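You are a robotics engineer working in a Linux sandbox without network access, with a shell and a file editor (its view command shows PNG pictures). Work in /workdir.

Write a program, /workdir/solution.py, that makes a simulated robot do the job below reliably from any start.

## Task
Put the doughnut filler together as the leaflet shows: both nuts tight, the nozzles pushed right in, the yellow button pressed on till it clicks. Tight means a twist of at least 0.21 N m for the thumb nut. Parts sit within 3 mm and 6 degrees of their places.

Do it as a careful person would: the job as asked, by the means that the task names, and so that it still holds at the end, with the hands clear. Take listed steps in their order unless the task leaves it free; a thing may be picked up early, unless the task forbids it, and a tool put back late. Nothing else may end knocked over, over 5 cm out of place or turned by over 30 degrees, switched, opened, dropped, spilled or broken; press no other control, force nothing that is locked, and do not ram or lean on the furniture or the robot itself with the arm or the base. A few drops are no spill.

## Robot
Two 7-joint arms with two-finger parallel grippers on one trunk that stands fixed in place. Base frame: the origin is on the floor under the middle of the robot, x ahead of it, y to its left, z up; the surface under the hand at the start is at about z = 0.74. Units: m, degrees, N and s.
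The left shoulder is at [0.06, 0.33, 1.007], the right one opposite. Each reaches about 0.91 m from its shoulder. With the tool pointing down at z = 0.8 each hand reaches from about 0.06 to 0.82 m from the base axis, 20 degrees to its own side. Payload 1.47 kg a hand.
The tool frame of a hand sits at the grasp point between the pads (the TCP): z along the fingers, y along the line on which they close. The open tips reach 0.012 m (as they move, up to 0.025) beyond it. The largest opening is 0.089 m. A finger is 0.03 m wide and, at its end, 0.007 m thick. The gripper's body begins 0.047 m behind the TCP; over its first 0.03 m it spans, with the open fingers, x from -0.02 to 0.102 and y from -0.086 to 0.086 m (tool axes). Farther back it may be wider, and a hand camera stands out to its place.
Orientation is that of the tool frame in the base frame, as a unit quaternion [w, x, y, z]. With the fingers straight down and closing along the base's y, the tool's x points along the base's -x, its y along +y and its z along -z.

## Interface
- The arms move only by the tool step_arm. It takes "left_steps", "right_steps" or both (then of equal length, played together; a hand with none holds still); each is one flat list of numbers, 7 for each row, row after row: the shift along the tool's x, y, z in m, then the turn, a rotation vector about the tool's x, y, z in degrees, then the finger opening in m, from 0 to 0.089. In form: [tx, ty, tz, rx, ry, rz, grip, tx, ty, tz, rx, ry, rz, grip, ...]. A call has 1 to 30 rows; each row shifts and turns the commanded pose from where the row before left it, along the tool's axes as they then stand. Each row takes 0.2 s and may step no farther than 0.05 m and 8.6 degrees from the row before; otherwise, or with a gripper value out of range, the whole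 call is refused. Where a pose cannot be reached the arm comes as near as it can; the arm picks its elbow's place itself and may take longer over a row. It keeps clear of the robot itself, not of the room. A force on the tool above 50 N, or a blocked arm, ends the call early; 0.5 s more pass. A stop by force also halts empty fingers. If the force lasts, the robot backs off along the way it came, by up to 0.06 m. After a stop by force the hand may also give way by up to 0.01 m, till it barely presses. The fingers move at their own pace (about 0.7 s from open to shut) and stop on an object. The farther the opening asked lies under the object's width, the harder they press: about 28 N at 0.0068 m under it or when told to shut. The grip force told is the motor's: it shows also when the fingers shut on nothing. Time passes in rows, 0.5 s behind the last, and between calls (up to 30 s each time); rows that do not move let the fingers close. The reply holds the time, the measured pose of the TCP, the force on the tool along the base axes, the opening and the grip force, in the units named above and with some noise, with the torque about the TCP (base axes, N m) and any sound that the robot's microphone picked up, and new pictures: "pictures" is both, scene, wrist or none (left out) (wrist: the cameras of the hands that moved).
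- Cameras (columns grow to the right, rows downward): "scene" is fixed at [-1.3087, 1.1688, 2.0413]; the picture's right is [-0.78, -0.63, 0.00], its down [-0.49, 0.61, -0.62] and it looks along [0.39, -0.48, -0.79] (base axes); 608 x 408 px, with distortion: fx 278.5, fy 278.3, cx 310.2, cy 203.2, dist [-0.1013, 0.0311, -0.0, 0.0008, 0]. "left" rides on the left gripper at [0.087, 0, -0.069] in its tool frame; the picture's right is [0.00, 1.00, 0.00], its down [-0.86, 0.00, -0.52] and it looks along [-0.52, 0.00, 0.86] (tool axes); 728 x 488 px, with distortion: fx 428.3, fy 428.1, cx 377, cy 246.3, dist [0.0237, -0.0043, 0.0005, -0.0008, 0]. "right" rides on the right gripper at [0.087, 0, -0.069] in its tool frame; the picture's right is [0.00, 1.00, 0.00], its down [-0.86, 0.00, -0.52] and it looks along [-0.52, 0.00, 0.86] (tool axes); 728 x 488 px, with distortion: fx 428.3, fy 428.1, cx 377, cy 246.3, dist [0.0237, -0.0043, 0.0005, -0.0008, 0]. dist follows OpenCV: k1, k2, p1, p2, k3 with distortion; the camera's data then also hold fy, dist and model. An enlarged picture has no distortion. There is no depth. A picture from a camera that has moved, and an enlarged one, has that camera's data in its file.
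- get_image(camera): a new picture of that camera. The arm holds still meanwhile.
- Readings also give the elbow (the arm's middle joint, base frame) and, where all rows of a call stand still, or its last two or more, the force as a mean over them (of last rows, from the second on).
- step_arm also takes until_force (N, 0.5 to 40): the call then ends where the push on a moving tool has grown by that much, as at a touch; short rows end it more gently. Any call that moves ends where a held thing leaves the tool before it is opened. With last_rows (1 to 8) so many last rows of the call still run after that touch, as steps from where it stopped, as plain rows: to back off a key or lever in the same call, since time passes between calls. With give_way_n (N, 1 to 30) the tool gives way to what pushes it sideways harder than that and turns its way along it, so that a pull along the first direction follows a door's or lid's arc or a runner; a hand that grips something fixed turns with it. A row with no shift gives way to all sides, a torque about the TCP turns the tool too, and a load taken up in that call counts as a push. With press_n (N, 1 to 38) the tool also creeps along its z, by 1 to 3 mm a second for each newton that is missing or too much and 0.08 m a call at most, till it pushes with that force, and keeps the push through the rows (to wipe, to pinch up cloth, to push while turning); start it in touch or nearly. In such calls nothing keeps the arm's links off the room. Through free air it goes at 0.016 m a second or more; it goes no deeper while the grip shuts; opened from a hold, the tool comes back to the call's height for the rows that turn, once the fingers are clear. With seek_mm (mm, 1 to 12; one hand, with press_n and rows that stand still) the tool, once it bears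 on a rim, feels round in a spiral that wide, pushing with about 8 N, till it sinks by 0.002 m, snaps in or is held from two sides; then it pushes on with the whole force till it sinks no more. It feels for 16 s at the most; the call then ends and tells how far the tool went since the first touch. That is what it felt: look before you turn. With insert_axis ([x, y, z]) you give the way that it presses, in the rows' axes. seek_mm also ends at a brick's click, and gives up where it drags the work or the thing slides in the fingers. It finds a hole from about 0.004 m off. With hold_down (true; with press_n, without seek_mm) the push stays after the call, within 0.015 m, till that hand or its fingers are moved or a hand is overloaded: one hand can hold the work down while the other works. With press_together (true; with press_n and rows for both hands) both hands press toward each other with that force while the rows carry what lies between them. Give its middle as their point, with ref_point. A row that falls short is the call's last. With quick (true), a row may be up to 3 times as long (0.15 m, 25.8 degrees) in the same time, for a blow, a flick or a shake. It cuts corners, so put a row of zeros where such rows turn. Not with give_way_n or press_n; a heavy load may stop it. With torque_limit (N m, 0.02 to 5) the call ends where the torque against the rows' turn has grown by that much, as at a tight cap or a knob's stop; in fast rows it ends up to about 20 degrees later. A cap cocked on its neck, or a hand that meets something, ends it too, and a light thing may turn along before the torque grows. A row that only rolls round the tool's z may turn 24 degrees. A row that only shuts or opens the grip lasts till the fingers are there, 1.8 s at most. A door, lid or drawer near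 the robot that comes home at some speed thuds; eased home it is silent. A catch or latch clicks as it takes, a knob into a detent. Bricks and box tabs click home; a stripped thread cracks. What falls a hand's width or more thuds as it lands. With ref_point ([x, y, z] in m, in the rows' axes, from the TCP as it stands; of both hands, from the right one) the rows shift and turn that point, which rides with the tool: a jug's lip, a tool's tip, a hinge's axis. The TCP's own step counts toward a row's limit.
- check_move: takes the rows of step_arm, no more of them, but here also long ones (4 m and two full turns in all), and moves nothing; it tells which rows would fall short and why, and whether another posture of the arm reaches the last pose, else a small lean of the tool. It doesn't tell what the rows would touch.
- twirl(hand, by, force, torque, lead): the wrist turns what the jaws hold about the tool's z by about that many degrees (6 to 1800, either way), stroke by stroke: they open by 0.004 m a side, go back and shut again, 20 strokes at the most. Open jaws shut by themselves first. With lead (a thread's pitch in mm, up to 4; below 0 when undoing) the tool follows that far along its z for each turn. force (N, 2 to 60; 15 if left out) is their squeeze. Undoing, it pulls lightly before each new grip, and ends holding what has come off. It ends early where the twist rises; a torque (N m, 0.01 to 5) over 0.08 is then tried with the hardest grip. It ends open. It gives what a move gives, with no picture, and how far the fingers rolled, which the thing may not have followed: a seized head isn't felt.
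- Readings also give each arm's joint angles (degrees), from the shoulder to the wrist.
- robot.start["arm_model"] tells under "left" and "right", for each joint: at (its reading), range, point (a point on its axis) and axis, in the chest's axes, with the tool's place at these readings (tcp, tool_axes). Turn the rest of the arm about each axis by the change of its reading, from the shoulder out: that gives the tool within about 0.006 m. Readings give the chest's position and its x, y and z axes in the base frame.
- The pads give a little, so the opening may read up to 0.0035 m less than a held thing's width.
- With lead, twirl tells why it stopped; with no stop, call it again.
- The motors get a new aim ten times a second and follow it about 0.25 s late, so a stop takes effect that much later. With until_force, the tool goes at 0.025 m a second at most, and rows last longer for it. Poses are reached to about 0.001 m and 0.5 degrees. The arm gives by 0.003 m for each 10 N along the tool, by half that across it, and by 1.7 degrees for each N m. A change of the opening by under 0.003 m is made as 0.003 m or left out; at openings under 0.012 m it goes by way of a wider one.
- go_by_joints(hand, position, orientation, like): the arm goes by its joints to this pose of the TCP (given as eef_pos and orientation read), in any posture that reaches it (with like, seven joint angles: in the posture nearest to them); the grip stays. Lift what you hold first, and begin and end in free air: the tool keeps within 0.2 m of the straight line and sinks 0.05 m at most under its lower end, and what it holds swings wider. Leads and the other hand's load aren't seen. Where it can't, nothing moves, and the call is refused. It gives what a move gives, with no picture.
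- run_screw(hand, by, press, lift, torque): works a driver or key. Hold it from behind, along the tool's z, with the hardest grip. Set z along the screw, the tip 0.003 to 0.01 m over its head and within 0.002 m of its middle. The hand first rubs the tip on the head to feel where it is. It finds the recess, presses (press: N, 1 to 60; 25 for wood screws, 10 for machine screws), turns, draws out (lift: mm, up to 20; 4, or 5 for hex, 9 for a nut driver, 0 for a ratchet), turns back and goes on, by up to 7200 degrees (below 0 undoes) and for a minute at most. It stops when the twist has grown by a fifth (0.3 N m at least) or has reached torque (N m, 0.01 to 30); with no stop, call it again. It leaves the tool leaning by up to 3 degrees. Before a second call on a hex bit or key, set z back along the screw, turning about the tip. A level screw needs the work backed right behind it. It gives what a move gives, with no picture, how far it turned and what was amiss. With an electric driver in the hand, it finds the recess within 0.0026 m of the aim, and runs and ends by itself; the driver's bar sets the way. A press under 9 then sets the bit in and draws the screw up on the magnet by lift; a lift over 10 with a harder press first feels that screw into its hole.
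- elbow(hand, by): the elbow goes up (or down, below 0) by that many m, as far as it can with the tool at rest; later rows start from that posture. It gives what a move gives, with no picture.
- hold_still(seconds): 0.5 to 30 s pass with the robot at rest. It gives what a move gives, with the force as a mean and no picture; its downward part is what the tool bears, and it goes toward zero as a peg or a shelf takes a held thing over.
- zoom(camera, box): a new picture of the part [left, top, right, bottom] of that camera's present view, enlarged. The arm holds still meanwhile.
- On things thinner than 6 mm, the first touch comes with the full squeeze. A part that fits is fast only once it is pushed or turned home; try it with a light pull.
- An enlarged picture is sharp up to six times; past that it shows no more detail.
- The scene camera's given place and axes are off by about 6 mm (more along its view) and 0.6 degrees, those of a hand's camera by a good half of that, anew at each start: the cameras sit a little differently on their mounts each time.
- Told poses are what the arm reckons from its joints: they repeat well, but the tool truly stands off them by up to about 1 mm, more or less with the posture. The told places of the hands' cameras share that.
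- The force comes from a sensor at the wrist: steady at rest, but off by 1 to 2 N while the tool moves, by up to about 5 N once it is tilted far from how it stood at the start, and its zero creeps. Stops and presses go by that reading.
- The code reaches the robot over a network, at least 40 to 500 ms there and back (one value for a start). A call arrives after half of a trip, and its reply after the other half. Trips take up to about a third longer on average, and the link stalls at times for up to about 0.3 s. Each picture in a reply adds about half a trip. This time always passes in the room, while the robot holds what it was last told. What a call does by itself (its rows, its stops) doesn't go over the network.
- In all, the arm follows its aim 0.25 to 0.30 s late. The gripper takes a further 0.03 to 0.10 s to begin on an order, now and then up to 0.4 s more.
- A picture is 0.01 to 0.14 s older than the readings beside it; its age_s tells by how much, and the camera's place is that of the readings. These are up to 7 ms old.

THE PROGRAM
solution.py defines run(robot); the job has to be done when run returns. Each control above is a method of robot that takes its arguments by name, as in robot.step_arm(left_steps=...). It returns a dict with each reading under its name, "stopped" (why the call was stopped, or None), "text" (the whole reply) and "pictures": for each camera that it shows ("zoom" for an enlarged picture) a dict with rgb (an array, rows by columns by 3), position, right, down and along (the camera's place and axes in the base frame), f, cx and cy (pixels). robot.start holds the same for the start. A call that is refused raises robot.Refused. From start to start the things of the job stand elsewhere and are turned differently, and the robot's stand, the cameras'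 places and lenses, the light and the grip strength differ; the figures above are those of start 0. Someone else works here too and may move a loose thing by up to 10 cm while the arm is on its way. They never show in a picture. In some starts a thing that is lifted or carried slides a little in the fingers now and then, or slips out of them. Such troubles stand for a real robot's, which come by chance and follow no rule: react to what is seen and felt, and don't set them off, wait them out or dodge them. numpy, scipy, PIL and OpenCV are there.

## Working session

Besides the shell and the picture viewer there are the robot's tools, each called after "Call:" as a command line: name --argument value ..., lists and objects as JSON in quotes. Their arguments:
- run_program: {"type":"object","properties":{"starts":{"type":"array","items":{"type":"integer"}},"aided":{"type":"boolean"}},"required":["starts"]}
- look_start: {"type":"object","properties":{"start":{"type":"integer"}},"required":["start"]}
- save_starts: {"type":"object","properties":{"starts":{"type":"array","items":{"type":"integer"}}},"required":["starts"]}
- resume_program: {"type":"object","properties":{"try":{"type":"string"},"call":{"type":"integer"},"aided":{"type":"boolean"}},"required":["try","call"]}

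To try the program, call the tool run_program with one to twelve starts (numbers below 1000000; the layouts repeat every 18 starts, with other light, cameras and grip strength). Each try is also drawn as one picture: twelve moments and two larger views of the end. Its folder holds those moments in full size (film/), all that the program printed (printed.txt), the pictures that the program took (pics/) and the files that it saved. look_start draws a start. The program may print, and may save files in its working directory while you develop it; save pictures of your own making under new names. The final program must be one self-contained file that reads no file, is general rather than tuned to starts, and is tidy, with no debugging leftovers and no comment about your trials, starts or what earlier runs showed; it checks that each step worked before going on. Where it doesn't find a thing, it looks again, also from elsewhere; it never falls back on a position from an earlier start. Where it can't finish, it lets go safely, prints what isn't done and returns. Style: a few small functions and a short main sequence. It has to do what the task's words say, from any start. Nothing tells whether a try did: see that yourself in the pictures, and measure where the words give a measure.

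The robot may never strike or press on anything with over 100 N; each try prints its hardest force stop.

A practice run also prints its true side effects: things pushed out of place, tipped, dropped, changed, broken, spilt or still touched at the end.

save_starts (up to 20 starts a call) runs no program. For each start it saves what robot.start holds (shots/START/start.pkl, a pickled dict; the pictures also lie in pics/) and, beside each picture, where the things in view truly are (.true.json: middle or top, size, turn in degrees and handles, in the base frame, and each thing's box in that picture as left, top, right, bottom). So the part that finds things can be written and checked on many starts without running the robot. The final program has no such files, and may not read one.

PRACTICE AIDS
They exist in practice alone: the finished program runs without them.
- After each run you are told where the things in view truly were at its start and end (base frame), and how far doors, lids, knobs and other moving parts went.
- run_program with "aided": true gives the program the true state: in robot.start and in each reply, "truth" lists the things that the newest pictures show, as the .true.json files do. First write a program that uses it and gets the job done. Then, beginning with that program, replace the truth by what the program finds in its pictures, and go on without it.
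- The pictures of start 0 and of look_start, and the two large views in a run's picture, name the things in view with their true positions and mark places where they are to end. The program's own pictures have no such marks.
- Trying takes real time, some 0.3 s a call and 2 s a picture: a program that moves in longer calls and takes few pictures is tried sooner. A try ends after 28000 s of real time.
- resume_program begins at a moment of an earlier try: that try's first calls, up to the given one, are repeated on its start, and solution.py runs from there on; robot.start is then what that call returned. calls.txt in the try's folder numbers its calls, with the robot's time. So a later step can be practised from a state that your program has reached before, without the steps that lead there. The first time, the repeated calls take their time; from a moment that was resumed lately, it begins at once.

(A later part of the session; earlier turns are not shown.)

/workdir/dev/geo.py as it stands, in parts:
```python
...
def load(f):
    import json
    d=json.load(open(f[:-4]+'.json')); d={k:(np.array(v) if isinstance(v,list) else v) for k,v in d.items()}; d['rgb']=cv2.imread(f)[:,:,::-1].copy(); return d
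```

```bash
cd /workdir && cat src/c_vision.py
```

```text
# ---------------------------------------------------------------- seeing

FLAT = np.array([4, 4, 0, 0, 0, 3.0])    # how far a fit may move a resting thing: x, y, z and three turns
ARM_ERROR = np.array([0.4, 0.4, 0.4, 0.04, 0.04, 0.04])
RAY_STEPS = np.array([1.5, 3, 5, 8, 12, 17, 23, 30, 40, 52, 66, 82, 100, 125, 150])
OFFSETS = np.arange(-16, 16.1, 0.25)     # pixels across an edge


class View:
    """An undistorted hand-camera picture.

    `mount` is that camera's correction, shared by its views; `blockers` are point clouds that hide the table.
    """

    def __init__(self, picture, mount, blockers):
        self.K = np.array([[picture["f"], 0, picture["cx"]], [0, picture["fy"], picture["cy"]], [0, 0, 1]])
        self.told, self.mount = pose(*1000 * np.array(picture["position"])), mount
        axes = np.c_[picture["right"], picture["down"], picture["along"]]
        self.told[:3, :3] = Rotation.from_matrix(axes).as_matrix()
        rgb = np.ascontiguousarray(picture["rgb"])
        maps = cv2.initUndistortRectifyMap(self.K, np.array(picture["dist"]), None, self.K, rgb.shape[1::-1], cv2.CV_32F)
        self.rgb = cv2.remap(rgb, *maps, cv2.INTER_CUBIC, borderMode=cv2.BORDER_REPLICATE)
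        self.smooth = cv2.GaussianBlur(self.rgb.astype(np.float32), (0, 0), 0.6)
        self.slopes = [cv2.Sobel(self.smooth, cv2.CV_32F, *d, scale=1 / 8) for d in ((1, 0), (0, 1))]
        self.inside = np.pad(np.ones(np.subtract(rgb.shape[:2], 10), np.uint8), 5)
        self.open, self.responses = self.inside.copy(), {}
        for points in blockers:
            ahead = points[carry(inv(self.told), points)[:, 2] > 10]
            outline = cv2.convexHull(self.project(ahead).astype(np.int32))
            cv2.fillConvexPoly(self.open, outline, 0)
            cv2.polylines(self.open, [outline], True, 0, 16)

    def pose(self):
        return self.told @ twisted(self.mount)

    def project(self, points):
        q = carry(inv(self.pose()), points) @ self.K.T
        return q[..., :2] / np.maximum(q[..., 2:], 1)

    def pick(self, image, uv, *channel):
        """The image's values at these pixels; those outside get the border's."""
        u, v = [np.clip(uv[..., i] + 0.5, 0, image.shape[1 - i] - 1).astype(int) for i in (0, 1)]
        return image[(v, u) + channel]

    def outline(self, body, place, others=(), sparse=1):
        """The body's edge points that face the camera unhidden, and the edges' normals in the picture."""
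        eye = self.pose()[:3, 3]
        edges = body.edges(sparse * body.spacing, carry(inv(place), eye))
        points, tangents = carry(place, edges[:, :3]), edges[:, 3:] @ place[:3, :3].T
        rays = points[:, None] + unit(eye - points)[:, None] * RAY_STEPS[:, None]
        depth = np.min([body.distance(rays, place)] + [o.distance(rays) for o in others if o is not body], axis=0)
        along = self.project(points + 0.1 * tangents) - self.project(points)
        seen = (depth.min(1) > -0.1) & (norm(np.cross(tangents, unit(eye - points)), axis=1) > 0.3)
        return points[seen], unit(along[seen, ::-1] * [-1, 1])

    def response(self, spread):
        """For eight directions, how clear an edge lies within `spread` pixels."""
        if spread not in self.responses:
            gx, gy = self.slopes
            angle = np.arctan2(2 * (gx * gy).sum(2), (gx * gx - gy * gy).sum(2)) / 2
            strength = np.clip(np.sqrt((gx * gx + gy * gy).sum(2)) / 14 - 0.2, 0, 1)
            disc = cv2.getStructuringElement(cv2.MORPH_ELLIPSE, (2 * spread + 1,) * 2)
            layers = [cv2.dilate(strength * (np.abs(np.cos(angle - k * np.pi / 8)) > 0.96), disc) for k in range(8)]
            self.responses[spread] = (255 * np.dstack(layers)).astype(np.uint8)
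        return self.responses[spread]

    def probe(self, body, others, held=False):
        """For each edge point in sight: its place, how its picture moves with it, and the edges at OFFSETS."""
        points, normals = self.outline(body, body.pose, others)
        seen = self.pick(self.inside if held else self.open, self.project(points)) > 0
        points, normals = points[seen], normals[seen]
        if not len(points):
            return points, points, np.zeros((0, len(OFFSETS)))
        uv, tangents = self.project(points), normals[:, ::-1] * [-1, 1]
        probes = uv[:, None] + normals[:, None] * OFFSETS[:, None]
        slope = np.stack([sum(cv2.remap(g, (probes + k * tangents[:, None]).astype(np.float32), None, cv2.INTER_CUBIC)
                              for k in (-1.5, 0, 1.5)) / 3 for g in self.slopes], -1)
        across, along = [norm(np.einsum("nscd,nd->nsc", slope, d), axis=2) for d in (normals, tangents)]
        strength = np.maximum(across - 1.5 * along, 0) * (across >= maximum_filter1d(across, 5))
        strength[:, [0, -1]] = 0
        motion = np.stack([((self.project(points + 0.1 * e) - uv) * normals).sum(1) for e in np.eye(3)], 1) / 0.1
        return points, motion, strength ** 2 / (strength ** 2 + 25)


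def jacobian(frame, points, motion):
    """How edge points move in the picture as they are shifted and turned in this frame."""
    motion = motion @ frame[:3, :3]
    return np.c_[motion, np.radians(np.cross(carry(inv(frame), points), motion))]


def move(body, frame, delta):
    body.pose = frame @ twisted(delta) @ inv(frame) @ body.pose


def best_guess(J, edges, slack):
    """Tries many parameters within about `slack` of zero for those that put most points on edges."""
    random, best = np.random.default_rng(0), np.zeros((1, len(slack)))
    for pixels, blur in ((7, 1.8), (2, 1.2), (0.7, 0.8)):
        spread = np.linalg.cholesky(inv(J.T @ J / len(J) / pixels ** 2 * len(slack) / 2 + np.diag(slack ** -2.0)))
        tries = best[:, None] + random.normal(size=(len(best), 3000 // len(best), len(slack))) @ spread.T
        tries = np.vstack([best, *tries])
        gaps = np.arange(-12, 13) / 4
        worth = np.max([np.roll(edges, int(4 * g), 1) * np.exp(-0.5 * (g / blur) ** 2) for g in gaps], axis=0)
        worth[:, [0, -1]] = 0
        at = np.clip((tries @ J.T - OFFSETS[0]) * 4 + 0.5, 0, len(OFFSETS) - 1).astype(int)
        score = worth[np.arange(len(J)), at].mean(1) - 0.004 * ((tries / slack) ** 2).sum(1)
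        best = tries[np.argsort(-score)[:12]]
    return best[0]


def refine(J, edges, step, so_far, slack, reaches=(1.2, 1.0, 0.8, 0.7, 0.7)):
    """Least squares on the nearest edges; returns the step and how well each point then lies on an edge."""
    for reach in reaches:
        worth = edges * np.exp(-0.5 * ((OFFSETS - (J @ step)[:, None]) / reach) ** 2)
        weighted = J.T * worth.max(1)
        step = np.linalg.solve(weighted @ J + np.diag(slack ** -2.0),
                               weighted @ OFFSETS[worth.argmax(1)] - so_far / slack ** 2)
    return step, worth.max(1)


def fit(bodies, views, slack=FLAT, others=(), frame=None, held=False):
    """Moves the bodies as one onto the pictures' edges; returns how well they fit, from 0 to 1."""
    frame = pose(*bodies[0].centre()) if frame is None else frame
    slack, total = np.maximum(slack, 1e-3), np.zeros(6)
    for first in (True, False):
        found = [view.probe(body, [*bodies, *others], held) for view in views for body in bodies]
        points, motion, edges = map(np.concatenate, zip(*found))
        if len(points) < 8:
            return 0.0
        J, some = jacobian(frame, points, motion), slice(None, None, 1 + len(points) // 500)
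        step = best_guess(J[some], edges[some], slack) if first else np.zeros(6)
        step, worth = refine(J, edges, step, total, slack)
        total += step
        for body in bodies:
            move(body, frame, step)
    return worth.sum() / (len(worth) + 5)


def calibrate(bodies, views):
    """Finds one camera's mount, and the resting bodies' places, from where each view alone puts each body."""
    slack = np.r_[3, 3, 5, 0.3, 0.3, 0.3, np.tile(2 * FLAT, len(bodies)), np.tile(ARM_ERROR, len(views))] + 1e-3
    rows, misses = [], []
    for (i, body), (j, view) in itertools.product(enumerate(bodies, 1), enumerate(views, 1 + len(bodies))):
        points, motion, edges = view.probe(body, bodies)
        if len(points) < 100:
            continue
        own, free = jacobian(pose(*body.centre()), points, motion), np.array([6, 6, 6, 0.3, 0.3, 1.0])
        step, worth = refine(own, edges, best_guess(own, edges, free), 0, free)
        if worth.mean() > 0.35:
            J = np.zeros((len(points), len(slack)))
            J[:, :6] = J[:, 6 * j:6 * j + 6] = -jacobian(view.pose(), points, motion)
            J[:, 6 * i:6 * i + 6] = own
            rows.append(J * np.sqrt(worth)[:, None])
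            misses.append(own @ step * np.sqrt(worth))
    if len(rows) < 3:
        raise Setback("a hand camera could not be calibrated")
    J, so_far = np.vstack(rows), np.r_[views[0].mount, np.zeros(len(slack) - 6)]
    step = np.linalg.solve(J.T @ J + np.diag(slack ** -2.0), J.T @ np.concatenate(misses) - so_far / slack ** 2)
    views[0].mount += step[:6]
    for body, delta in zip(bodies, step[6:].reshape(-1, 6)):
        move(body, pose(*body.centre()), delta)
    return step[6+6*len(bodies):].reshape(-1,6), len(rows)


def scan(body, views, places, span, step):
    """Slides the body over a grid round each of these places; returns the best pose for each, best first."""
    ticks = np.arange(-span, span + 0.1, step)
    grid = np.array([(x, y, 0) for x in ticks for y in ticks])
    ranked = []
    for place in places:
        score, count = np.zeros(len(grid)), np.full(len(grid), 25.0)
        for view in views:
            points, normals = view.outline(body, place, sparse=2)
            uv = view.project(points + grid[:, None])
            direction = np.round(np.arctan2(normals[:, 1], normals[:, 0]) * 8 / np.pi).astype(int) % 8
            spread = int(np.clip(0.5 * step * view.K[0, 0] / norm((view.pose() - place)[:3, 3]), 1, 5))
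            seen = view.pick(view.open, uv)
            score += (view.pick(view.response(spread), uv, direction) * seen).sum(1) / 255
            count += seen.sum(1)
        ranked.append(((score / count).max(), shifted(place, grid[(score / count).argmax()])))
    return sorted(ranked, key=lambda item: -item[0])


def hues(rgb):
    """Hue in degrees from -60 to 300, or NaN where the colour is pale or dark."""
    hsv = cv2.cvtColor(rgb.reshape(1, -1, 3).astype(np.float32), cv2.COLOR_RGB2HSV)[0]
    return np.where((hsv[:, 1] > 0.2) & (hsv[:, 2] > 35), (hsv[:, 0] + 60) % 360 - 60, np.nan)


def blue_boards(views):
    """Rough poses of the two blue drying boards, the left one first."""
    x, y = np.mgrid[150:1050:5, -900:1000:5]
    points = np.c_[x.ravel(), y.ravel(), np.full(x.size, TABLE + BOARD_TOP)]
    votes = np.zeros(x.size)
    for view in views:
        uv = view.project(points)
        votes += view.pick(view.open, uv) * np.where(np.abs(hues(view.pick(view.smooth, uv)) - 215) < 30, 1, -0.5)
    blue = cv2.morphologyEx((votes > 0).reshape(x.shape).astype(np.uint8), cv2.MORPH_OPEN, np.ones((2, 2)))
    blue = cv2.morphologyEx(blue, cv2.MORPH_CLOSE, np.ones((11, 11)))
    patches = sorted(cv2.findContours(blue, cv2.RETR_EXTERNAL, cv2.CHAIN_APPROX_SIMPLE)[0], key=cv2.contourArea)
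    boards = []
    for patch in patches[-2:]:
        if cv2.contourArea(patch) > 800:
            corners = cv2.boxPoints(cv2.minAreaRect(patch))[:, ::-1] * 5 + [x.min(), y.min()]
            short = min(corners[1] - corners[0], corners[2] - corners[1], key=norm)
            boards.append(pose(*corners.mean(0), TABLE, np.degrees(np.arctan2(short[1], short[0]))))
    return sorted(boards, key=lambda T: -T[1, 3])
```

```bash
cd /workdir && cat src/d_arm.py src/e_survey.py src/f_plan.py src/z_dev.py
```

```text
# ---------------------------------------------------------------- the arms

CAMERA = pose(87, 0, -69, pitch=-31.1) @ pose(yaw=90)
WIDE = 89.0
JOINT_RANGES = np.array([[-140, 140], [-80, 118], [-175, 175], [38, 181], [-175, 175], [-95, 178], [-175, 175.0]])
UPPER_ARM, FOREARM, WRIST = np.array([[52.5, 0, 293], [-77.5, 0, 342.5], [-76, 0, 247]])


def about(axis, angles):
    return Rotation.from_rotvec(np.outer(angles, np.eye(3)[axis])).as_matrix()


def posture(side, T):
    """The easiest joint angles for this tool pose and their strain (inf if out of reach); side is +1 for left."""
    q7 = np.radians(np.arange(-174, 175, 2.0)).repeat(2)
    R6 = T[:3, :3] @ np.diag([-1, -1, 1]) @ about(2, -q7)
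    d6 = (T[:3, 3] - shoulder(side)) @ R6 - WRIST
    with np.errstate(invalid="ignore"):
        cosine = ((d6 ** 2).sum(1) - UPPER_ARM @ UPPER_ARM - FOREARM @ FOREARM) / 2 / norm(UPPER_ARM) / norm(FOREARM)
        q4 = np.arccos(cosine) + np.arctan2(*UPPER_ARM[::2]) - np.arctan2(*FOREARM[::2])
        d4 = about(1, -np.nan_to_num(q4)) @ UPPER_ARM + FOREARM
        swing = np.arccos(d4[:, 2] / np.hypot(d6[:, 0], d6[:, 2]))
    q6 = np.arctan2(-d6[:, 0], d6[:, 2]) + np.resize([1, -1], len(q7)) * swing
    solved = np.isfinite(q4 + q6)
    if not solved.any():
        return None, np.inf
    q4, q6, q7, d4, d6, R6 = (a[solved] for a in (q4, q6, q7, d4, d6, R6))
    d5 = np.einsum("nij,nj->ni", about(1, q6), d6)
    q5 = np.arctan2(-d5[:, 1] * d4[:, 0], d5[:, 0] * d4[:, 0])
    R3 = R6 @ about(1, -q6) @ about(2, -q5) @ about(1, -q4)
    q = np.c_[np.arctan2(R3[:, 1, 2], R3[:, 0, 2]), np.arccos(np.clip(R3[:, 2, 2], -1, 1)),
              np.arctan2(R3[:, 2, 1], -R3[:, 2, 0]), q4, q5, q6, q7]
    q = np.degrees(q) * np.resize([-side, 1], 7)
    q = np.vstack([q, q * [1, -1, 1, 1, 1, 1, 1] + [180, 0, 180, 0, 0, 0, 0]])
    middle = JOINT_RANGES.mean(1)
    q = (q - middle + 180) % 360 - 180 + middle
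    room = np.minimum(q - JOINT_RANGES[:, 0], JOINT_RANGES[:, 1] - q)
    strain = (q[:, 2] / 60) ** 2 + (q[:, 4] / 60) ** 2 + (np.maximum(0, 20 - room) ** 2).sum(1) / 200
    strain[(room.min(1) < 0) | (strain > 4)] = np.inf
    return q[strain.argmin()], strain.min()


def shoulder(side):
    return np.array([60, 330 * side, 1007.0])


@functools.lru_cache(None)
def gripper(opening):
    return Body(gripper_solids(opening))


class Arm:
    def __init__(self, robot, hand):
        self.robot, self.hand, self.side = robot, hand, 1 if hand == "left" else -1
        self.mount, self.opening = np.zeros(6), WIDE
        self.load, self.hold = None, None       # the held part and its pose in the tool frame
        self.read(robot.start)

    def read(self, reply):
        self.reply, self.width = reply, 1000 * reply[self.hand + "_width"]
        self.force = np.array(reply[self.hand + "_ft_force"])
        self.pose = pose(*1000 * np.array(reply[self.hand + "_eef_pos"]))
        self.pose[:3, :3] = Rotation.from_quat(np.roll(reply[self.hand + "_orientation"], -1)).as_matrix()
        if self.load:
            self.load.pose = self.pose @ self.hold

    def call(self, control, **arguments):
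        try:
            self.read(getattr(self.robot, control)(**arguments))
        except self.robot.Refused as refusal:
            raise Setback(f"{control} was refused: {refusal}") from None
        return self.reply["stopped"]

    def play(self, rows, **options):
        """Plays rows of (shift, turn) at the present opening; returns why it stopped early, if it did."""
        steps = [float(v) for row in rows for v in (*np.divide(row[:3], 1000), *row[3:], self.opening / 1000)]
        return self.call("step_arm", **{self.hand + "_steps": steps}, **options)

    def glide(self, T, pace=25.0, **options):
        """Moves in a straight line, `pace` mm to a row."""
        shift, turn = (T - self.pose)[:3, 3], turn_between(self.pose, T)
        count = int(np.clip(np.ceil(max(norm(shift) / pace, norm(turn) / 6)), 1, 30))
        rows = [np.r_[shift @ between(self.pose, T, i / count)[:3, :3], turn] / count for i in range(count)]
        return self.play(rows, **options)

    def go(self, T, pace=25.0):
        """Glides through free air and makes sure of getting there."""
        stopped = self.glide(T, pace)
        if stopped or self.off(T) > 8:
            raise Setback(f"the {self.hand} hand did not arrive ({stopped or 'out of reach'})")

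    def settle(self, T):
        self.go(T, 15)
        for _ in range(2):
            if self.off(T) > 0.3:
                self.go(T)

    def off(self, T):
        return max(norm((T - self.pose)[:3, 3]), norm(turn_between(self.pose, T)))

    def swing(self, T):
        """Goes by the joints; for use between poses high over the table."""
        joints, strain = posture(self.side, T)
        if strain == np.inf:
            raise Setback(f"the {self.hand} hand cannot reach that far")
        orientation = np.roll(Rotation.from_matrix(T[:3, :3]).as_quat(), 1)
        if self.call("go_by_joints", hand=self.hand, position=(T[:3, 3] / 1000).tolist(),
                     orientation=orientation.tolist(), like=joints.tolist()):
            raise Setback(f"the {self.hand} arm was stopped: {self.reply['stopped']}")

    def grip(self, opening):
        self.opening = float(np.clip(opening, 0, WIDE))
        self.play(np.zeros((1, 6)))

    def look(self):
        self.call("hold_still", seconds=0.5)
        picture = self.robot.get_image(camera=self.hand)["pictures"][self.hand]
        blockers = [carry(self.pose @ s.at, s.edges(4.0)[:, :3]) for s in gripper_solids(self.width)[:8]]
        if self.load:
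            blockers.append(carry(self.load.pose, self.load.hull))
        return View(picture, self.mount, blockers)

    def outward(self, point):
        """The bearing of a point from this arm's shoulder."""
        dx, dy, _ = point - shoulder(self.side)
        return np.degrees(np.arctan2(dy, dx))

    def viewpoint(self, target, turn, height):
        """A tool pose, at least `height` up, whose camera looks at the target from about overhead."""
        for lean, tilt in itertools.product(range(0, 60, 8), (15, 30)):
            T = pose(*target, self.outward(target), -lean) @ pose(yaw=turn, pitch=tilt) @ DOWN
            sight = (T @ CAMERA)[:3, 2]
            T = shifted(T, -T[:3, :3] @ CAMERA[:3, 3])
            T = shifted(T, sight * (height - T[2, 3]) / sight[2])
            if sight[2] < -0.6 and posture(self.side, T)[1] < 1.5:
                return T
        return None


# ---------------------------------------------------------------- the worktop

class Bench:
    """The two arms and what is known of the things in front of them."""

    def __init__(self, robot):
        self.arms = [Arm(robot, "left"), Arm(robot, "right")]
        self.parts = make_parts()
        self.boards = [Body([Box(250, 330, 0, BOARD_TOP)], spacing=8) for _ in RESTS]
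        self.machine = [self.parts["base"]]
        self.keep_out = [Body([Cone(85, TABLE, 85, 1100)], pose(*shoulder(arm.side)[:2])) for arm in self.arms]

    def things(self, *without):
        return [b for b in (*self.parts.values(), *self.boards) if b.pose is not None and b not in without]

    def ceiling(self, *without):
        """The height above which a hand and its load can swing freely."""
        return max([TABLE + 150] + [body.top() for body in self.things(*without)]) + 65

    def aloft(self, arm, T, load=None, hold=None):
        """The pose above T, drawn in toward the shoulder as far as needed, from which to swing."""
        lowest = carry(T, gripper(0).hull)[:, 2].min()
        if load:
            lowest = min(lowest, carry(T @ hold, load.hull)[:, 2].min())
        T = shifted(T, [0, 0, max(0, self.ceiling(load) - lowest)])
        inward = unit((shoulder(arm.side) - T[:3, 3]) * [1, 1, 0])
        for distance in range(0, 200, 25):
            if posture(arm.side, shifted(T, inward * distance))[1] < 2.5:
                return shifted(T, inward * distance)
        return None

    def rise(self, arm):
        high = self.aloft(arm, arm.pose, arm.load, arm.hold)
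        if high is not None and high[2, 3] > arm.pose[2, 3] + 5:
            arm.go(high)

    def park(self, arm):
        spot = pose(290, 500 * arm.side, 1110, 90 * arm.side) @ DOWN
        if arm.off(spot) > 10:
            self.rise(arm)
            arm.swing(spot)

    def travel(self, arm, T):
        """Brings the tool to T by way of the free air over the table, with the other arm out of the way."""
        self.park(self.arms[arm is self.arms[0]])
        self.rise(arm)
        high = self.aloft(arm, T, arm.load, arm.hold)
        if high is None:
            raise Setback(f"the {arm.hand} hand cannot get over that place")
        arm.swing(high)
        if arm.off(T) > 2:
            arm.go(T)

    def look_at(self, arm, target, turns, height=1050):
        """Pictures of a spot with the hand turned these ways; ways out of reach are left out."""
        views = []
        for turn in turns:
            T = arm.viewpoint(np.array(target, float), turn * arm.side, max(height, self.ceiling() + 30))
            if T is not None:
                self.travel(arm, T)
                views.append(arm.look())
        return views


def survey(bench):
    """Finds the boards and the base, calibrates the hand cameras on them, and notes the parts' rests."""
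    views, boards = {arm: [] for arm in bench.arms}, []
    for x in (540, 720):
        for arm, y in itertools.product(bench.arms, (60, 330, 600)):
            views[arm] += bench.look_at(arm, (x, y * arm.side, TABLE), [-60], 1110)
        boards = blue_boards(sum(views.values(), []))
        if len(boards) == 2:
            break
    else:
        raise Setback("the drying boards were not found")
    for arm, board in list(zip(bench.arms, boards))[::-1]:
        views[arm] += bench.look_at(arm, board[:3, 3], (-135, -50, 50, 135))
    read_survey(bench, views)


def laden_board(bench, board, rests):
    """A board with its parts on their rests, as one body."""
    solids = list(board.solids)
    for name, rest in rests.items():
        for solid in map(copy.copy, bench.parts[name].solids):
            solid.at = rest @ solid.at
            solids.append(solid)
    return Body(solids, spacing=6)


def read_survey(bench, views):
    laden = [laden_board(bench, *pair) for pair in zip(bench.boards, RESTS)]
    roughs = blue_boards(sum(views.values(), []))
    for arm, rough in zip(bench.arms, roughs):
        places = [rough @ pose(yaw=half + turn) for half in (0, 180) for turn in (-6, -3, 0, 3, 6)]
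        options = [(*scan(body, views[arm][-4:], places, 30, 10)[0], body) for body in laden if body.pose is None]
        _, place, body = max(options, key=lambda option: option[0])
        body.pose = scan(body, views[arm][-4:], [place @ pose(yaw=turn) for turn in range(-2, 3)], 9, 3)[0][1]
        calibrate([body], views[arm])
    base, middle = bench.parts["base"], pose(*(laden[0].pose + laden[1].pose)[:3, 3] / 2)
    best = clearest(sum(views.values(), []), middle[:3, 3], 3)
    base.pose = scan(base, best, [middle @ pose(yaw=yaw) for yaw in range(0, 360, 5)], 160, 8)[0][1]
    fit([base], best)
    for arm in bench.arms:
        calibrate(laden, views[arm])
    for board, body, rests in zip(bench.boards, laden, RESTS):
        board.pose = body.pose
        for name, rest in rests.items():
            bench.parts[name].pose = body.pose @ rest


def clearest(views, point, count):
    """The views that show most of the table round a point."""
    around = point + np.array([(x, y, 20) for x in range(-120, 121, 30) for y in range(-120, 121, 30)])
    return sorted(views, key=lambda view: -view.pick(view.open, view.project(around)).mean())[:count]


# ---------------------------------------------------------------- planning

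HOVER = 50.0            # how far the empty hand stands back along its fingers
Plan = collections.namedtuple("Plan", "cost arm grasp source target")


def opening_for(part):
    return part.width + (10 if part.leans[0] else 16)


def lift_for(part):
    """The shift that takes a part off its rest."""
    return np.array([0, 0, 15 if part.leans[0] else 30.0])


def sweeps_clear(body, hold, poses, others):
    """Whether a body that rides on the tool touches nothing on the straight ways between these poses."""
    for A, B in zip(poses, poses[1:]):
        for share in np.linspace(0, 1, 2 + int(norm((B - A)[:3, 3]) / 30)):
            if clearance(body, between(A, B, share) @ hold, others) < 0.4:
                return False
    return True


def stop_is_clear(bench, arm, part, grasp, place, away):
    """Whether the hand gets to a part at this place empty, and off with it by `away` and upward."""
    T, hold, others = place @ grasp, inv(grasp), bench.things(part) + bench.keep_out
    back, off = T @ pose(z=-HOVER), shifted(T, away)
    empty, laden = bench.aloft(arm, back), bench.aloft(arm, off, part, hold)
    return (empty is not None and laden is not None
            and sweeps_clear(gripper(opening_for(part)), np.eye(4), [T, back, empty], others)
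            and sweeps_clear(gripper(part.width), np.eye(4), [T, off, laden], others)
            and sweeps_clear(part, hold, [off, laden], others))


def best_stop(bench, arm, part, grasp, place, away):
    """The least strain with which the hand can have the part at this place, and how the part is then turned."""
    options = []
    for way in part.alike(place):
        T = way @ grasp
        strain = posture(arm.side, T)[1] if T[2, 2] < -0.3 else np.inf
        if strain < np.inf:
            strain = max(strain, *(posture(arm.side, U)[1] for U in (T @ pose(z=-HOVER), shifted(T, away))))
            options.append((strain + 3 * (1 + T[2, 2]), way))
    for strain, way in sorted(options, key=lambda option: option[0]):
        if strain < np.inf and stop_is_clear(bench, arm, part, grasp, way, away):
            return strain, way
    return np.inf, None


def plan_move(bench, part, target, away, arms=None):
    """The easiest hand and grasp to take the part to the target, coming in from `away`; None if there is none."""
    best = Plan(np.inf, None, None, None, None)
    target = shifted(target, [0, 0, max(0, -part.floor - 1) * 2])
    for (cost, grasp), arm in itertools.product(part.grasps(), arms or bench.arms):
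        if cost < best.cost:
            taking, source = best_stop(bench, arm, part, grasp, part.pose, lift_for(part))
            if cost + taking < best.cost:
                giving, way = best_stop(bench, arm, part, grasp, target, away)
                if cost + taking + giving < best.cost:
                    best = Plan(cost + taking + giving, arm, grasp, source, way)
    return best if best.arm else None


def seat_of(bench, step):
    return bench.parts[step.host].pose @ step.seat


def approach_of(bench, step):
    return seat_of(bench, step)[:3, 2] * (step.travel + 15)


# ---- dev only
import pickle, time, traceback
np.set_printoptions(precision=2, suppress=True, linewidth=200)
LOG = []
def desc(T):
    import warnings; warnings.simplefilter('ignore')
    return np.r_[T[:3, 3], Rotation.from_matrix(T[:3, :3]).as_euler('ZYX', degrees=True)]
_look = Arm.look
def look(self):
    class Tap:
        def __init__(s, robot): s.robot = robot
        def __getattr__(s, n): return getattr(s.robot, n)
        def get_image(s, **k):
            r = s.robot.get_image(**k); s.r = r; return r
    robot = self.robot; self.robot = tap = Tap(robot)
    try: v = _look(self)
    finally: self.robot = robot
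    pic = dict(tap.r['pictures'][self.hand]); pic['rgb'] = cv2.imencode('.png', pic['rgb'])[1]
    LOG.append(dict(hand=self.hand, pic=pic, pose=self.pose, width=self.width, mount=self.mount.copy(), t=self.reply['time_s'],
                    load=self.load and self.load.name, hold=self.hold, truth=tap.r.get('truth'),
                    poses={n: p.pose for n, p in BENCH[0].parts.items()}, boards=[b.pose for b in BENCH[0].boards], machine=[p.name for p in BENCH[0].machine]))
    v.index = len(LOG) - 1
    return v
Arm.look = look
BENCH = []
_init = Bench.__init__
def init(self, robot): _init(self, robot); BENCH[:] = [self]
Bench.__init__ = init
def save_log(): pickle.dump(LOG, open('log.pkl', 'wb'))
```

```bash
cd /workdir && cat dev/t.py dev/t2.py dev/lay.py dev/r1.py dev/build.sh; ls runs; ls shots/0 shots/0/pics
```

```text
import pickle,time,json,glob,sys,warnings
warnings.simplefilter('ignore')
for f in sorted(glob.glob('/workdir/src/[a-y]_*.py')): exec(open(f).read())
np.set_printoptions(precision=2,suppress=True,linewidth=200)
def desc(T): return np.r_[T[:3,3],Rotation.from_matrix(T[:3,:3]).as_euler('ZYX',degrees=True)]
def overlay(view,bodies,sc=2,crop=False,masked=True,others=None):
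    im=cv2.resize(view.rgb[:,:,::-1],None,fx=sc,fy=sc,interpolation=cv2.INTER_CUBIC); U=[]
    cs,_=cv2.findContours(cv2.resize(view.open,None,fx=sc,fy=sc,interpolation=cv2.INTER_NEAREST),cv2.RETR_LIST,cv2.CHAIN_APPROX_SIMPLE); cv2.drawContours(im,cs,-1,(255,0,255),1)
    for b in bodies:
        P,m,E=view.probe(b,others or bodies,not masked); miss=np.where(E[:,np.abs(OFFSETS)<0.9].max(1,initial=0)>0.3,0,9)
        for u,d in zip(view.project(P)*sc+(sc-1)/2,miss):
            cv2.circle(im,tuple(int(a) for a in np.round(u)),1 if sc<4 else 2,(0,255,0) if abs(d)<0.9 else (0,0,255),-1); U.append(u)
    if crop and U:
        U=np.array(U); a=np.maximum(U.min(0)-15*sc,0).astype(int); b=(U.max(0)+15*sc).astype(int); im=im[a[1]:b[1],a[0]:b[0]]
    return im[::-1,::-1]
def tile(ims,cols,W=880,H=590,out='/workdir/dev/a.png'):
    o=[]
    for im in ims:
        k=min(W/im.shape[1],H/im.shape[0]); im=cv2.resize(im,(int(im.shape[1]*k),int(im.shape[0]*k)),interpolation=cv2.INTER_AREA); c=np.zeros((H,W,3),np.uint8); c[:im.shape[0],:im.shape[1]]=im; o.append(c)
    while len(o)%cols: o.append(o[0]*0)
    cv2.imwrite(out,np.vstack([np.hstack(o[i:i+cols]) for i in range(0,len(o),cols)]))
PARTS=make_parts()
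def mkview(e,mount=None):
    pic=dict(e['pic']); pic['rgb']=cv2.imdecode(pic['rgb'],1)
    bl=[carry(e['pose']@s.at,s.edges(4.0)[:,:3]) for s in gripper_solids(e['width'])[:8]]
    if e['load']: bl.append(carry(e['pose']@e['hold'],PARTS[e['load']].hull))
    return View(pic,e['mount'].copy() if mount is None else mount,bl)
def loadlog(run):
    return pickle.load(open(glob.glob(f'/workdir/runs/{run}/log.pkl')[0],'rb'))
class FakeRobot:
    start=pickle.load(open('/workdir/shots/0/start.pkl','rb'))
def replay_survey(run):
    L=loadlog(run); bench=Bench(FakeRobot); A={a.hand:a for a in bench.arms}
    V={a:[mkview(e,a.mount) for e in L if e['boards'][0] is None and e['hand']==a.hand] for a in bench.arms}
    read_survey(bench,V)
    return L,bench,V
exec(open('/workdir/dev/t.py').read())
ims=[]
for s in (4,8,1,11):
    t=time.time(); L,bench,V=replay_survey(f'010_start{s}'); print('start',s,time.time()-t,[a.mount for a in bench.arms])
    for n in ('base','block','gasket','pan','lid'): print(n,desc(bench.parts[n].pose))
    allv=sum(V.values(),[]); b=bench.parts['base']
    ims+=[overlay(v,[b],4,True) for v in clearest(allv,b.pose[:3,3],2)]
tile(ims,3,600,520)
exec(open('/workdir/dev/t.py').read())
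def layout(s):
    th={}
    for f in glob.glob(f'/workdir/shots/{s}/pics/*.true.json'):
        for t in json.load(open(f))['things']: th[t['name']]=t
    bench=Bench(FakeRobot)
    def P(n): t=th[n]; return pose(t['centre'][0]*1000,t['centre'][1]*1000,t['foot_top_z'][0]*1000,t['yaw'])
    bench.parts['base'].pose=P('doughnut filler base')
    bench.boards[0].pose=P('pump block')@inv(RESTS[0]['block'])
    for n,k in (('drip pan','pan'),('hopper lid','lid'),('plunger button','button')):
        if n in th: bench.boards[1].pose=P(n)@inv(RESTS[1][k]); break
    for b,r in zip(bench.boards,RESTS):
        for n,T in r.items(): bench.parts[n].pose=b.pose@T
    return bench,th
def lean(T): return round(np.degrees(np.arccos(-T[2,2])))
if __name__=='__main__':
  for s in map(int,sys.argv[1:]):
    bench,th=layout(s); out=[]; t=time.time()
    for st in STEPS:
        part=bench.parts[st.part]; p=plan_move(bench,part,seat_of(bench,st),approach_of(bench,st))
        out.append(f"{st.part[:4]}{st.part[-1] if st.part[-1] in '12' else ''}:"+(f"{p.arm.hand[0]}{lean(p.source@p.grasp)}/{lean(p.target@p.grasp)}({p.cost:.1f})" if p else 'NONE'))
        part.pose=seat_of(bench,st)
    print(s,desc(bench.parts['base'].pose)[[0,1,3]].round(),' '.join(out),round(time.time()-t),flush=True)
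def run(robot):
    bench=Bench(robot)
    try:
        t=time.process_time()
        views=survey(bench)
        print('cpu',time.process_time()-t,'time',bench.arms[0].reply['time_s'])
        for a in bench.arms: print(a.hand,a.mount)
        for b in bench.things(): print(getattr(b,'name','board'),desc(b.pose))
    finally: save_log()
#!/bin/bash
# usage: build.sh [extra files]
cd /workdir; cat src/[a-y]_*.py > solution.py; for f in "$@"; do cat $f >> solution.py; done; python3 -c "import solution"
002_start1
003_start2
004_start2
005_start13
006_start13
007_start13
008_start13
009_start13
010_start1
010_start11
010_start4
010_start8
shots/0:
pics
start.pkl

shots/0/pics:
000_left.json
000_left.png
000_left.true.json
000_right.json
000_right.png
000_right.true.json
000_scene.json
000_scene.png
000_scene.true.json
```

```bash
cd /workdir && sed -i 's/np.arccos(-T\[2,2\])/np.arccos(np.clip(-T[2,2],-1,1))/' dev/lay.py && sed -i '/return step\[6+6\*len(bodies):\]/d' src/c_vision.py && (python3 dev/lay.py 0 1 2 3 4 5 6 7 8 > /tmp/a.txt 2>&1 & python3 dev/lay.py 9 10 11 12 13 14 15 16 17 > /tmp/b.txt 2>&1; wait; cat /tmp/a.txt /tmp/b.txt); python3 -c "
import json
d=json.load(open('shots/13/pics/000_scene.true.json'))
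for t in d['things']: print(t)
print([k for k in d])
"
```

```text
0 [ 385.  -32. -142.] pan:l0/0(0.0) bloc:l0/0(0.0) valv:r0/0(1.3) slee:r0/0(0.0) gask:r0/0(0.2) plat:l0/0(0.1) nut 1:l0/0(0.0) nut 2:r0/0(0.1) nozz1:l0/15(0.2) nozz2:l0/15(0.3) plun:r0/0(0.0) butt:r0/0(0.0) hopp:r0/0(0.0) lid:r0/0(0.2) 3
1 [ 376. -289.  179.] pan:r0/0(0.0) bloc:r0/0(0.0) valv:r0/0(0.0) slee:r0/0(0.0) gask:r0/0(0.6) plat:r0/0(0.0) nut 1:r0/0(0.0) nut 2:r0/0(0.3) nozz1:r0/0(0.0) nozz2:l0/0(0.0) plun:r0/0(0.0) butt:r0/0(0.0) hopp:r0/0(0.0) lid:r0/0(0.0) 2
2 [ 410.  -22. -108.] pan:l0/0(0.0) bloc:l0/0(0.1) valv:l15/15(1.2) slee:r0/0(0.4) gask:r0/0(0.0) plat:l0/0(0.0) nut 1:l0/0(0.0) nut 2:l0/0(0.0) nozz1:l0/0(0.0) nozz2:l0/0(0.0) plun:r0/0(0.1) butt:l0/0(0.0) hopp:r0/0(0.0) lid:r0/0(0.0) 2
3 [ 597. -125. -179.] pan:r0/0(0.5) bloc:l15/15(1.5) valv:r0/0(0.0) slee:r0/0(0.0) gask:r0/0(0.0) plat:r0/0(0.0) nut 1:r0/0(0.0) nut 2:r0/0(0.0) nozz1:l15/15(0.2) nozz2:l0/0(0.0) plun:r0/0(0.0) butt:r0/0(0.0) hopp:r0/0(0.0) lid:r0/0(0.0) 2
4 [606. 436.  15.] pan:l0/0(0.0) bloc:l15/15(4.4) valv:l0/0(0.0) slee:l0/0(0.0) gask:l0/0(0.0) plat:l0/0(0.0) nut 1:l0/0(0.0) nut 2:l0/0(0.0) nozz1:l30/0(0.5) nozz2:NONE plun:l0/0(0.0) butt:l0/0(0.0) hopp:l0/0(0.3) lid:l0/0(0.6) 2
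5 [ 695.   76. -104.] pan:l15/15(1.3) bloc:NONE valv:l30/30(2.8) slee:r15/15(1.4) gask:NONE plat:NONE nut 1:NONE nut 2:NONE nozz1:l15/15(0.7) nozz2:l30/0(0.9) plun:r15/15(2.8) butt:r30/30(2.8) hopp:r30/30(3.9) lid:r45/45(4.8) 6
6 [ 390.  -78. -175.] pan:r0/0(0.5) bloc:l0/0(0.0) valv:r15/15(1.2) slee:r0/0(0.0) gask:l0/0(0.0) plat:r0/0(0.0) nut 1:r0/0(0.0) nut 2:r0/0(0.0) nozz1:l0/0(0.0) nozz2:l0/0(0.0) plun:r0/0(0.3) butt:r15/15(1.2) hopp:r0/0(0.0) lid:r0/0(0.0) 2
7 [ 688.   62. -119.] pan:l15/15(1.3) bloc:NONE valv:r30/30(2.8) slee:r15/15(1.2) gask:NONE plat:NONE nut 1:NONE nut 2:NONE nozz1:l30/0(1.0) nozz2:l30/15(1.0) plun:r15/15(1.2) butt:r15/15(1.2) hopp:r30/30(2.9) lid:r30/30(3.9) 5
8 [644.  91. -48.] pan:r0/0(0.0) bloc:l0/0(0.0) valv:r15/15(1.6) slee:r30/30(3.0) gask:l0/0(0.0) plat:l0/0(0.0) nut 1:NONE nut 2:NONE nozz1:l30/0(0.4) nozz2:l30/0(0.4) plun:r30/30(2.8) butt:r30/30(2.8) hopp:r30/30(2.8) lid:r30/30(2.8) 3
9 [ 536.  288. -155.] pan:l0/0(0.0) bloc:l0/0(0.0) valv:l0/0(0.0) slee:l0/0(0.0) gask:l0/0(0.0) plat:l0/0(0.0) nut 1:l0/0(0.0) nut 2:l0/0(0.3) nozz1:l0/0(0.0) nozz2:l15/0(0.1) plun:r15/15(1.2) butt:l0/0(0.2) hopp:l15/15(1.5) lid:l0/0(0.1) 3
10 [636.  -9. -79.] pan:r0/0(0.0) bloc:l0/0(1.0) valv:r15/15(1.2) slee:r0/0(0.3) gask:l0/0(0.9) plat:l0/0(0.9) nut 1:NONE nut 2:r0/0(0.2) nozz1:l15/0(0.1) nozz2:l15/0(0.1) plun:r15/15(1.2) butt:r15/15(1.2) hopp:r15/15(1.2) lid:r15/15(1.6) 3
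11 [399.   1.   3.] pan:l0/0(0.0) bloc:l0/0(0.1) valv:r0/0(0.6) slee:r0/0(0.0) gask:r0/0(0.0) plat:r0/0(0.1) nut 1:l0/0(0.0) nut 2:r0/0(0.0) nozz1:l0/0(0.0) nozz2:l0/0(0.0) plun:r0/0(0.0) butt:r0/0(0.0) hopp:r0/0(0.0) lid:r0/0(1.2) 2
12 [ 547.   76. -115.] pan:r0/0(0.0) bloc:l0/0(0.0) valv:r0/0(0.4) slee:r0/0(0.0) gask:l0/0(0.0) plat:l0/0(0.0) nut 1:l0/0(0.1) nut 2:r0/0(0.0) nozz1:l0/15(0.4) nozz2:l15/15(0.3) plun:r0/0(0.0) butt:r0/0(0.0) hopp:r0/0(0.2) lid:r15/15(1.2) 2
13 [451.  -6. -89.] pan:l0/0(0.0) bloc:l0/0(0.0) valv:r0/0(1.0) slee:r0/0(0.0) gask:l0/0(0.0) plat:l0/0(0.6) nut 1:l0/0(0.0) nut 2:l0/0(0.0) nozz1:l0/0(0.0) nozz2:l0/0(0.0) plun:r0/0(0.0) butt:l0/0(0.0) hopp:r0/0(0.0) lid:r0/0(0.0) 2
14 [545.  25. -29.] pan:l0/0(0.0) bloc:l0/0(0.0) valv:r0/0(0.0) slee:r0/0(0.0) gask:l0/0(0.0) plat:l0/0(0.0) nut 1:l0/0(0.0) nut 2:r0/0(0.0) nozz1:l0/0(0.0) nozz2:l0/0(0.0) plun:r0/0(0.0) butt:r0/0(0.0) hopp:r0/0(0.0) lid:r0/0(0.7) 2
15 [ 558.  -36. -144.] pan:r0/0(0.1) bloc:l0/0(0.0) valv:r0/0(0.0) slee:r0/0(0.0) gask:r0/0(0.1) plat:l0/0(0.0) nut 1:r0/0(0.0) nut 2:r0/0(0.0) nozz1:l0/0(0.0) nozz2:l0/15(0.2) plun:r0/0(0.0) butt:r0/0(0.0) hopp:r0/0(0.0) lid:r0/0(0.2) 2
16 [529. 379.  40.] pan:l0/0(0.1) bloc:l0/0(0.4) valv:l0/0(0.0) slee:l0/0(0.0) gask:l0/0(0.8) plat:l0/0(0.8) nut 1:l0/0(0.0) nut 2:l0/0(0.0) nozz1:l0/0(0.1) nozz2:l15/0(0.1) plun:l0/0(0.0) butt:l0/0(0.1) hopp:l0/0(0.0) lid:l0/0(0.0) 3
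17 [530. 169.  -3.] pan:l0/0(0.0) bloc:l0/0(0.0) valv:l0/0(0.2) slee:l15/15(1.2) gask:l0/0(0.1) plat:l0/0(0.0) nut 1:l0/0(0.0) nut 2:l0/0(0.0) nozz1:l0/0(0.0) nozz2:l0/0(0.0) plun:l15/15(1.2) butt:l0/0(0.0) hopp:r15/15(1.2) lid:l15/15(1.2) 2
{'name': 'doughnut filler base', 'centre': [0.451, -0.006, 0.804], 'size': [0.22, 0.16, 0.127], 'yaw': -89.0, 'tilt': 0, 'foot_top_z': [0.74, 0.867], 'box': [162, 176, 192, 211]}
{'name': 'drip pan', 'centre': [0.289, -0.245, 0.772], 'size': [0.12, 0.056, 0.02], 'yaw': -91.0, 'tilt': 0, 'foot_top_z': [0.762, 0.782], 'box': [201, 166, 211, 178]}
{'name': 'pump block', 'centre': [0.56, 0.329, 0.783], 'size': [0.184, 0.056, 0.042], 'yaw': -91.0, 'tilt': 0, 'foot_top_z': [0.762, 0.804], 'box': [136, 217, 157, 248]}
{'name': 'green sleeve', 'centre': [0.364, -0.376, 0.778], 'size': [0.025, 0.025, 0.032], 'yaw': -91.0, 'tilt': 0, 'foot_top_z': [0.762, 0.794]}
{'name': 'gasket', 'centre': [0.372, 0.332, 0.771], 'size': [0.184, 0.052, 0.003], 'yaw': -91.0, 'tilt': 0, 'foot_top_z': [0.77, 0.773], 'box': [176, 217, 191, 242]}
{'name': 'head plate', 'centre': [0.464, 0.331, 0.782], 'size': [0.184, 0.056, 0.024], 'yaw': -91.0, 'tilt': 0, 'foot_top_z': [0.77, 0.794], 'box': [157, 219, 175, 244]}
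{'name': 'custard hopper', 'centre': [0.519, -0.37, 0.817], 'size': [0.096, 0.094, 0.146], 'yaw': -91.0, 'tilt': 0, 'foot_top_z': [0.744, 0.89], 'box': [163, 149, 180, 169]}
{'name': 'hopper lid', 'centre': [0.522, -0.23, 0.78], 'size': [0.098, 0.098, 0.037], 'yaw': -91.0, 'tilt': 0, 'foot_top_z': [0.762, 0.799], 'box': [164, 173, 179, 181]}
{'name': 'plunger', 'centre': [0.425, -0.328, 0.792], 'size': [0.015, 0.015, 0.097], 'yaw': -91.0, 'tilt': 0, 'foot_top_z': [0.744, 0.841], 'box': [184, 159, 189, 170]}
{'name': 'filling nozzle', 'centre': [0.641, 0.398, 0.779], 'size': [0.017, 0.091, 0.017], 'yaw': -1.0, 'tilt': 0, 'foot_top_z': [0.77, 0.787], 'box': [125, 237, 132, 251]}
{'name': 'filling nozzle', 'centre': [0.639, 0.27, 0.779], 'size': [0.017, 0.091, 0.017], 'yaw': -1.0, 'tilt': 0, 'foot_top_z': [0.77, 0.787], 'box': [132, 221, 138, 233]}
{'name': 'thumb nut', 'centre': [0.367, -0.206, 0.77], 'size': [0.029, 0.029, 0.03], 'yaw': -91.0, 'tilt': 0, 'foot_top_z': [0.755, 0.785]}
{'name': 'thumb nut', 'centre': [0.366, -0.281, 0.77], 'size': [0.029, 0.029, 0.03], 'yaw': -91.0, 'tilt': 0, 'foot_top_z': [0.755, 0.785]}
{'name': 'plunger button', 'centre': [0.425, -0.248, 0.776], 'size': [0.038, 0.038, 0.028], 'yaw': -91.0, 'tilt': 0, 'foot_top_z': [0.762, 0.79], 'box': [183, 171, 189, 176]}
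{'name': 'drying board', 'centre': [0.415, -0.298, 0.751], 'size': [0.25, 0.33, 0.022], 'yaw': -91.0, 'tilt': 0, 'foot_top_z': [0.74, 0.762], 'box': [161, 161, 214, 187]}
{'name': 'drying board', 'centre': [0.5, 0.33, 0.761], 'size': [0.25, 0.33, 0.042], 'yaw': -91.0, 'tilt': 0, 'foot_top_z': [0.74, 0.782], 'box': [122, 215, 194, 258]}
['time_s', 'things']
```

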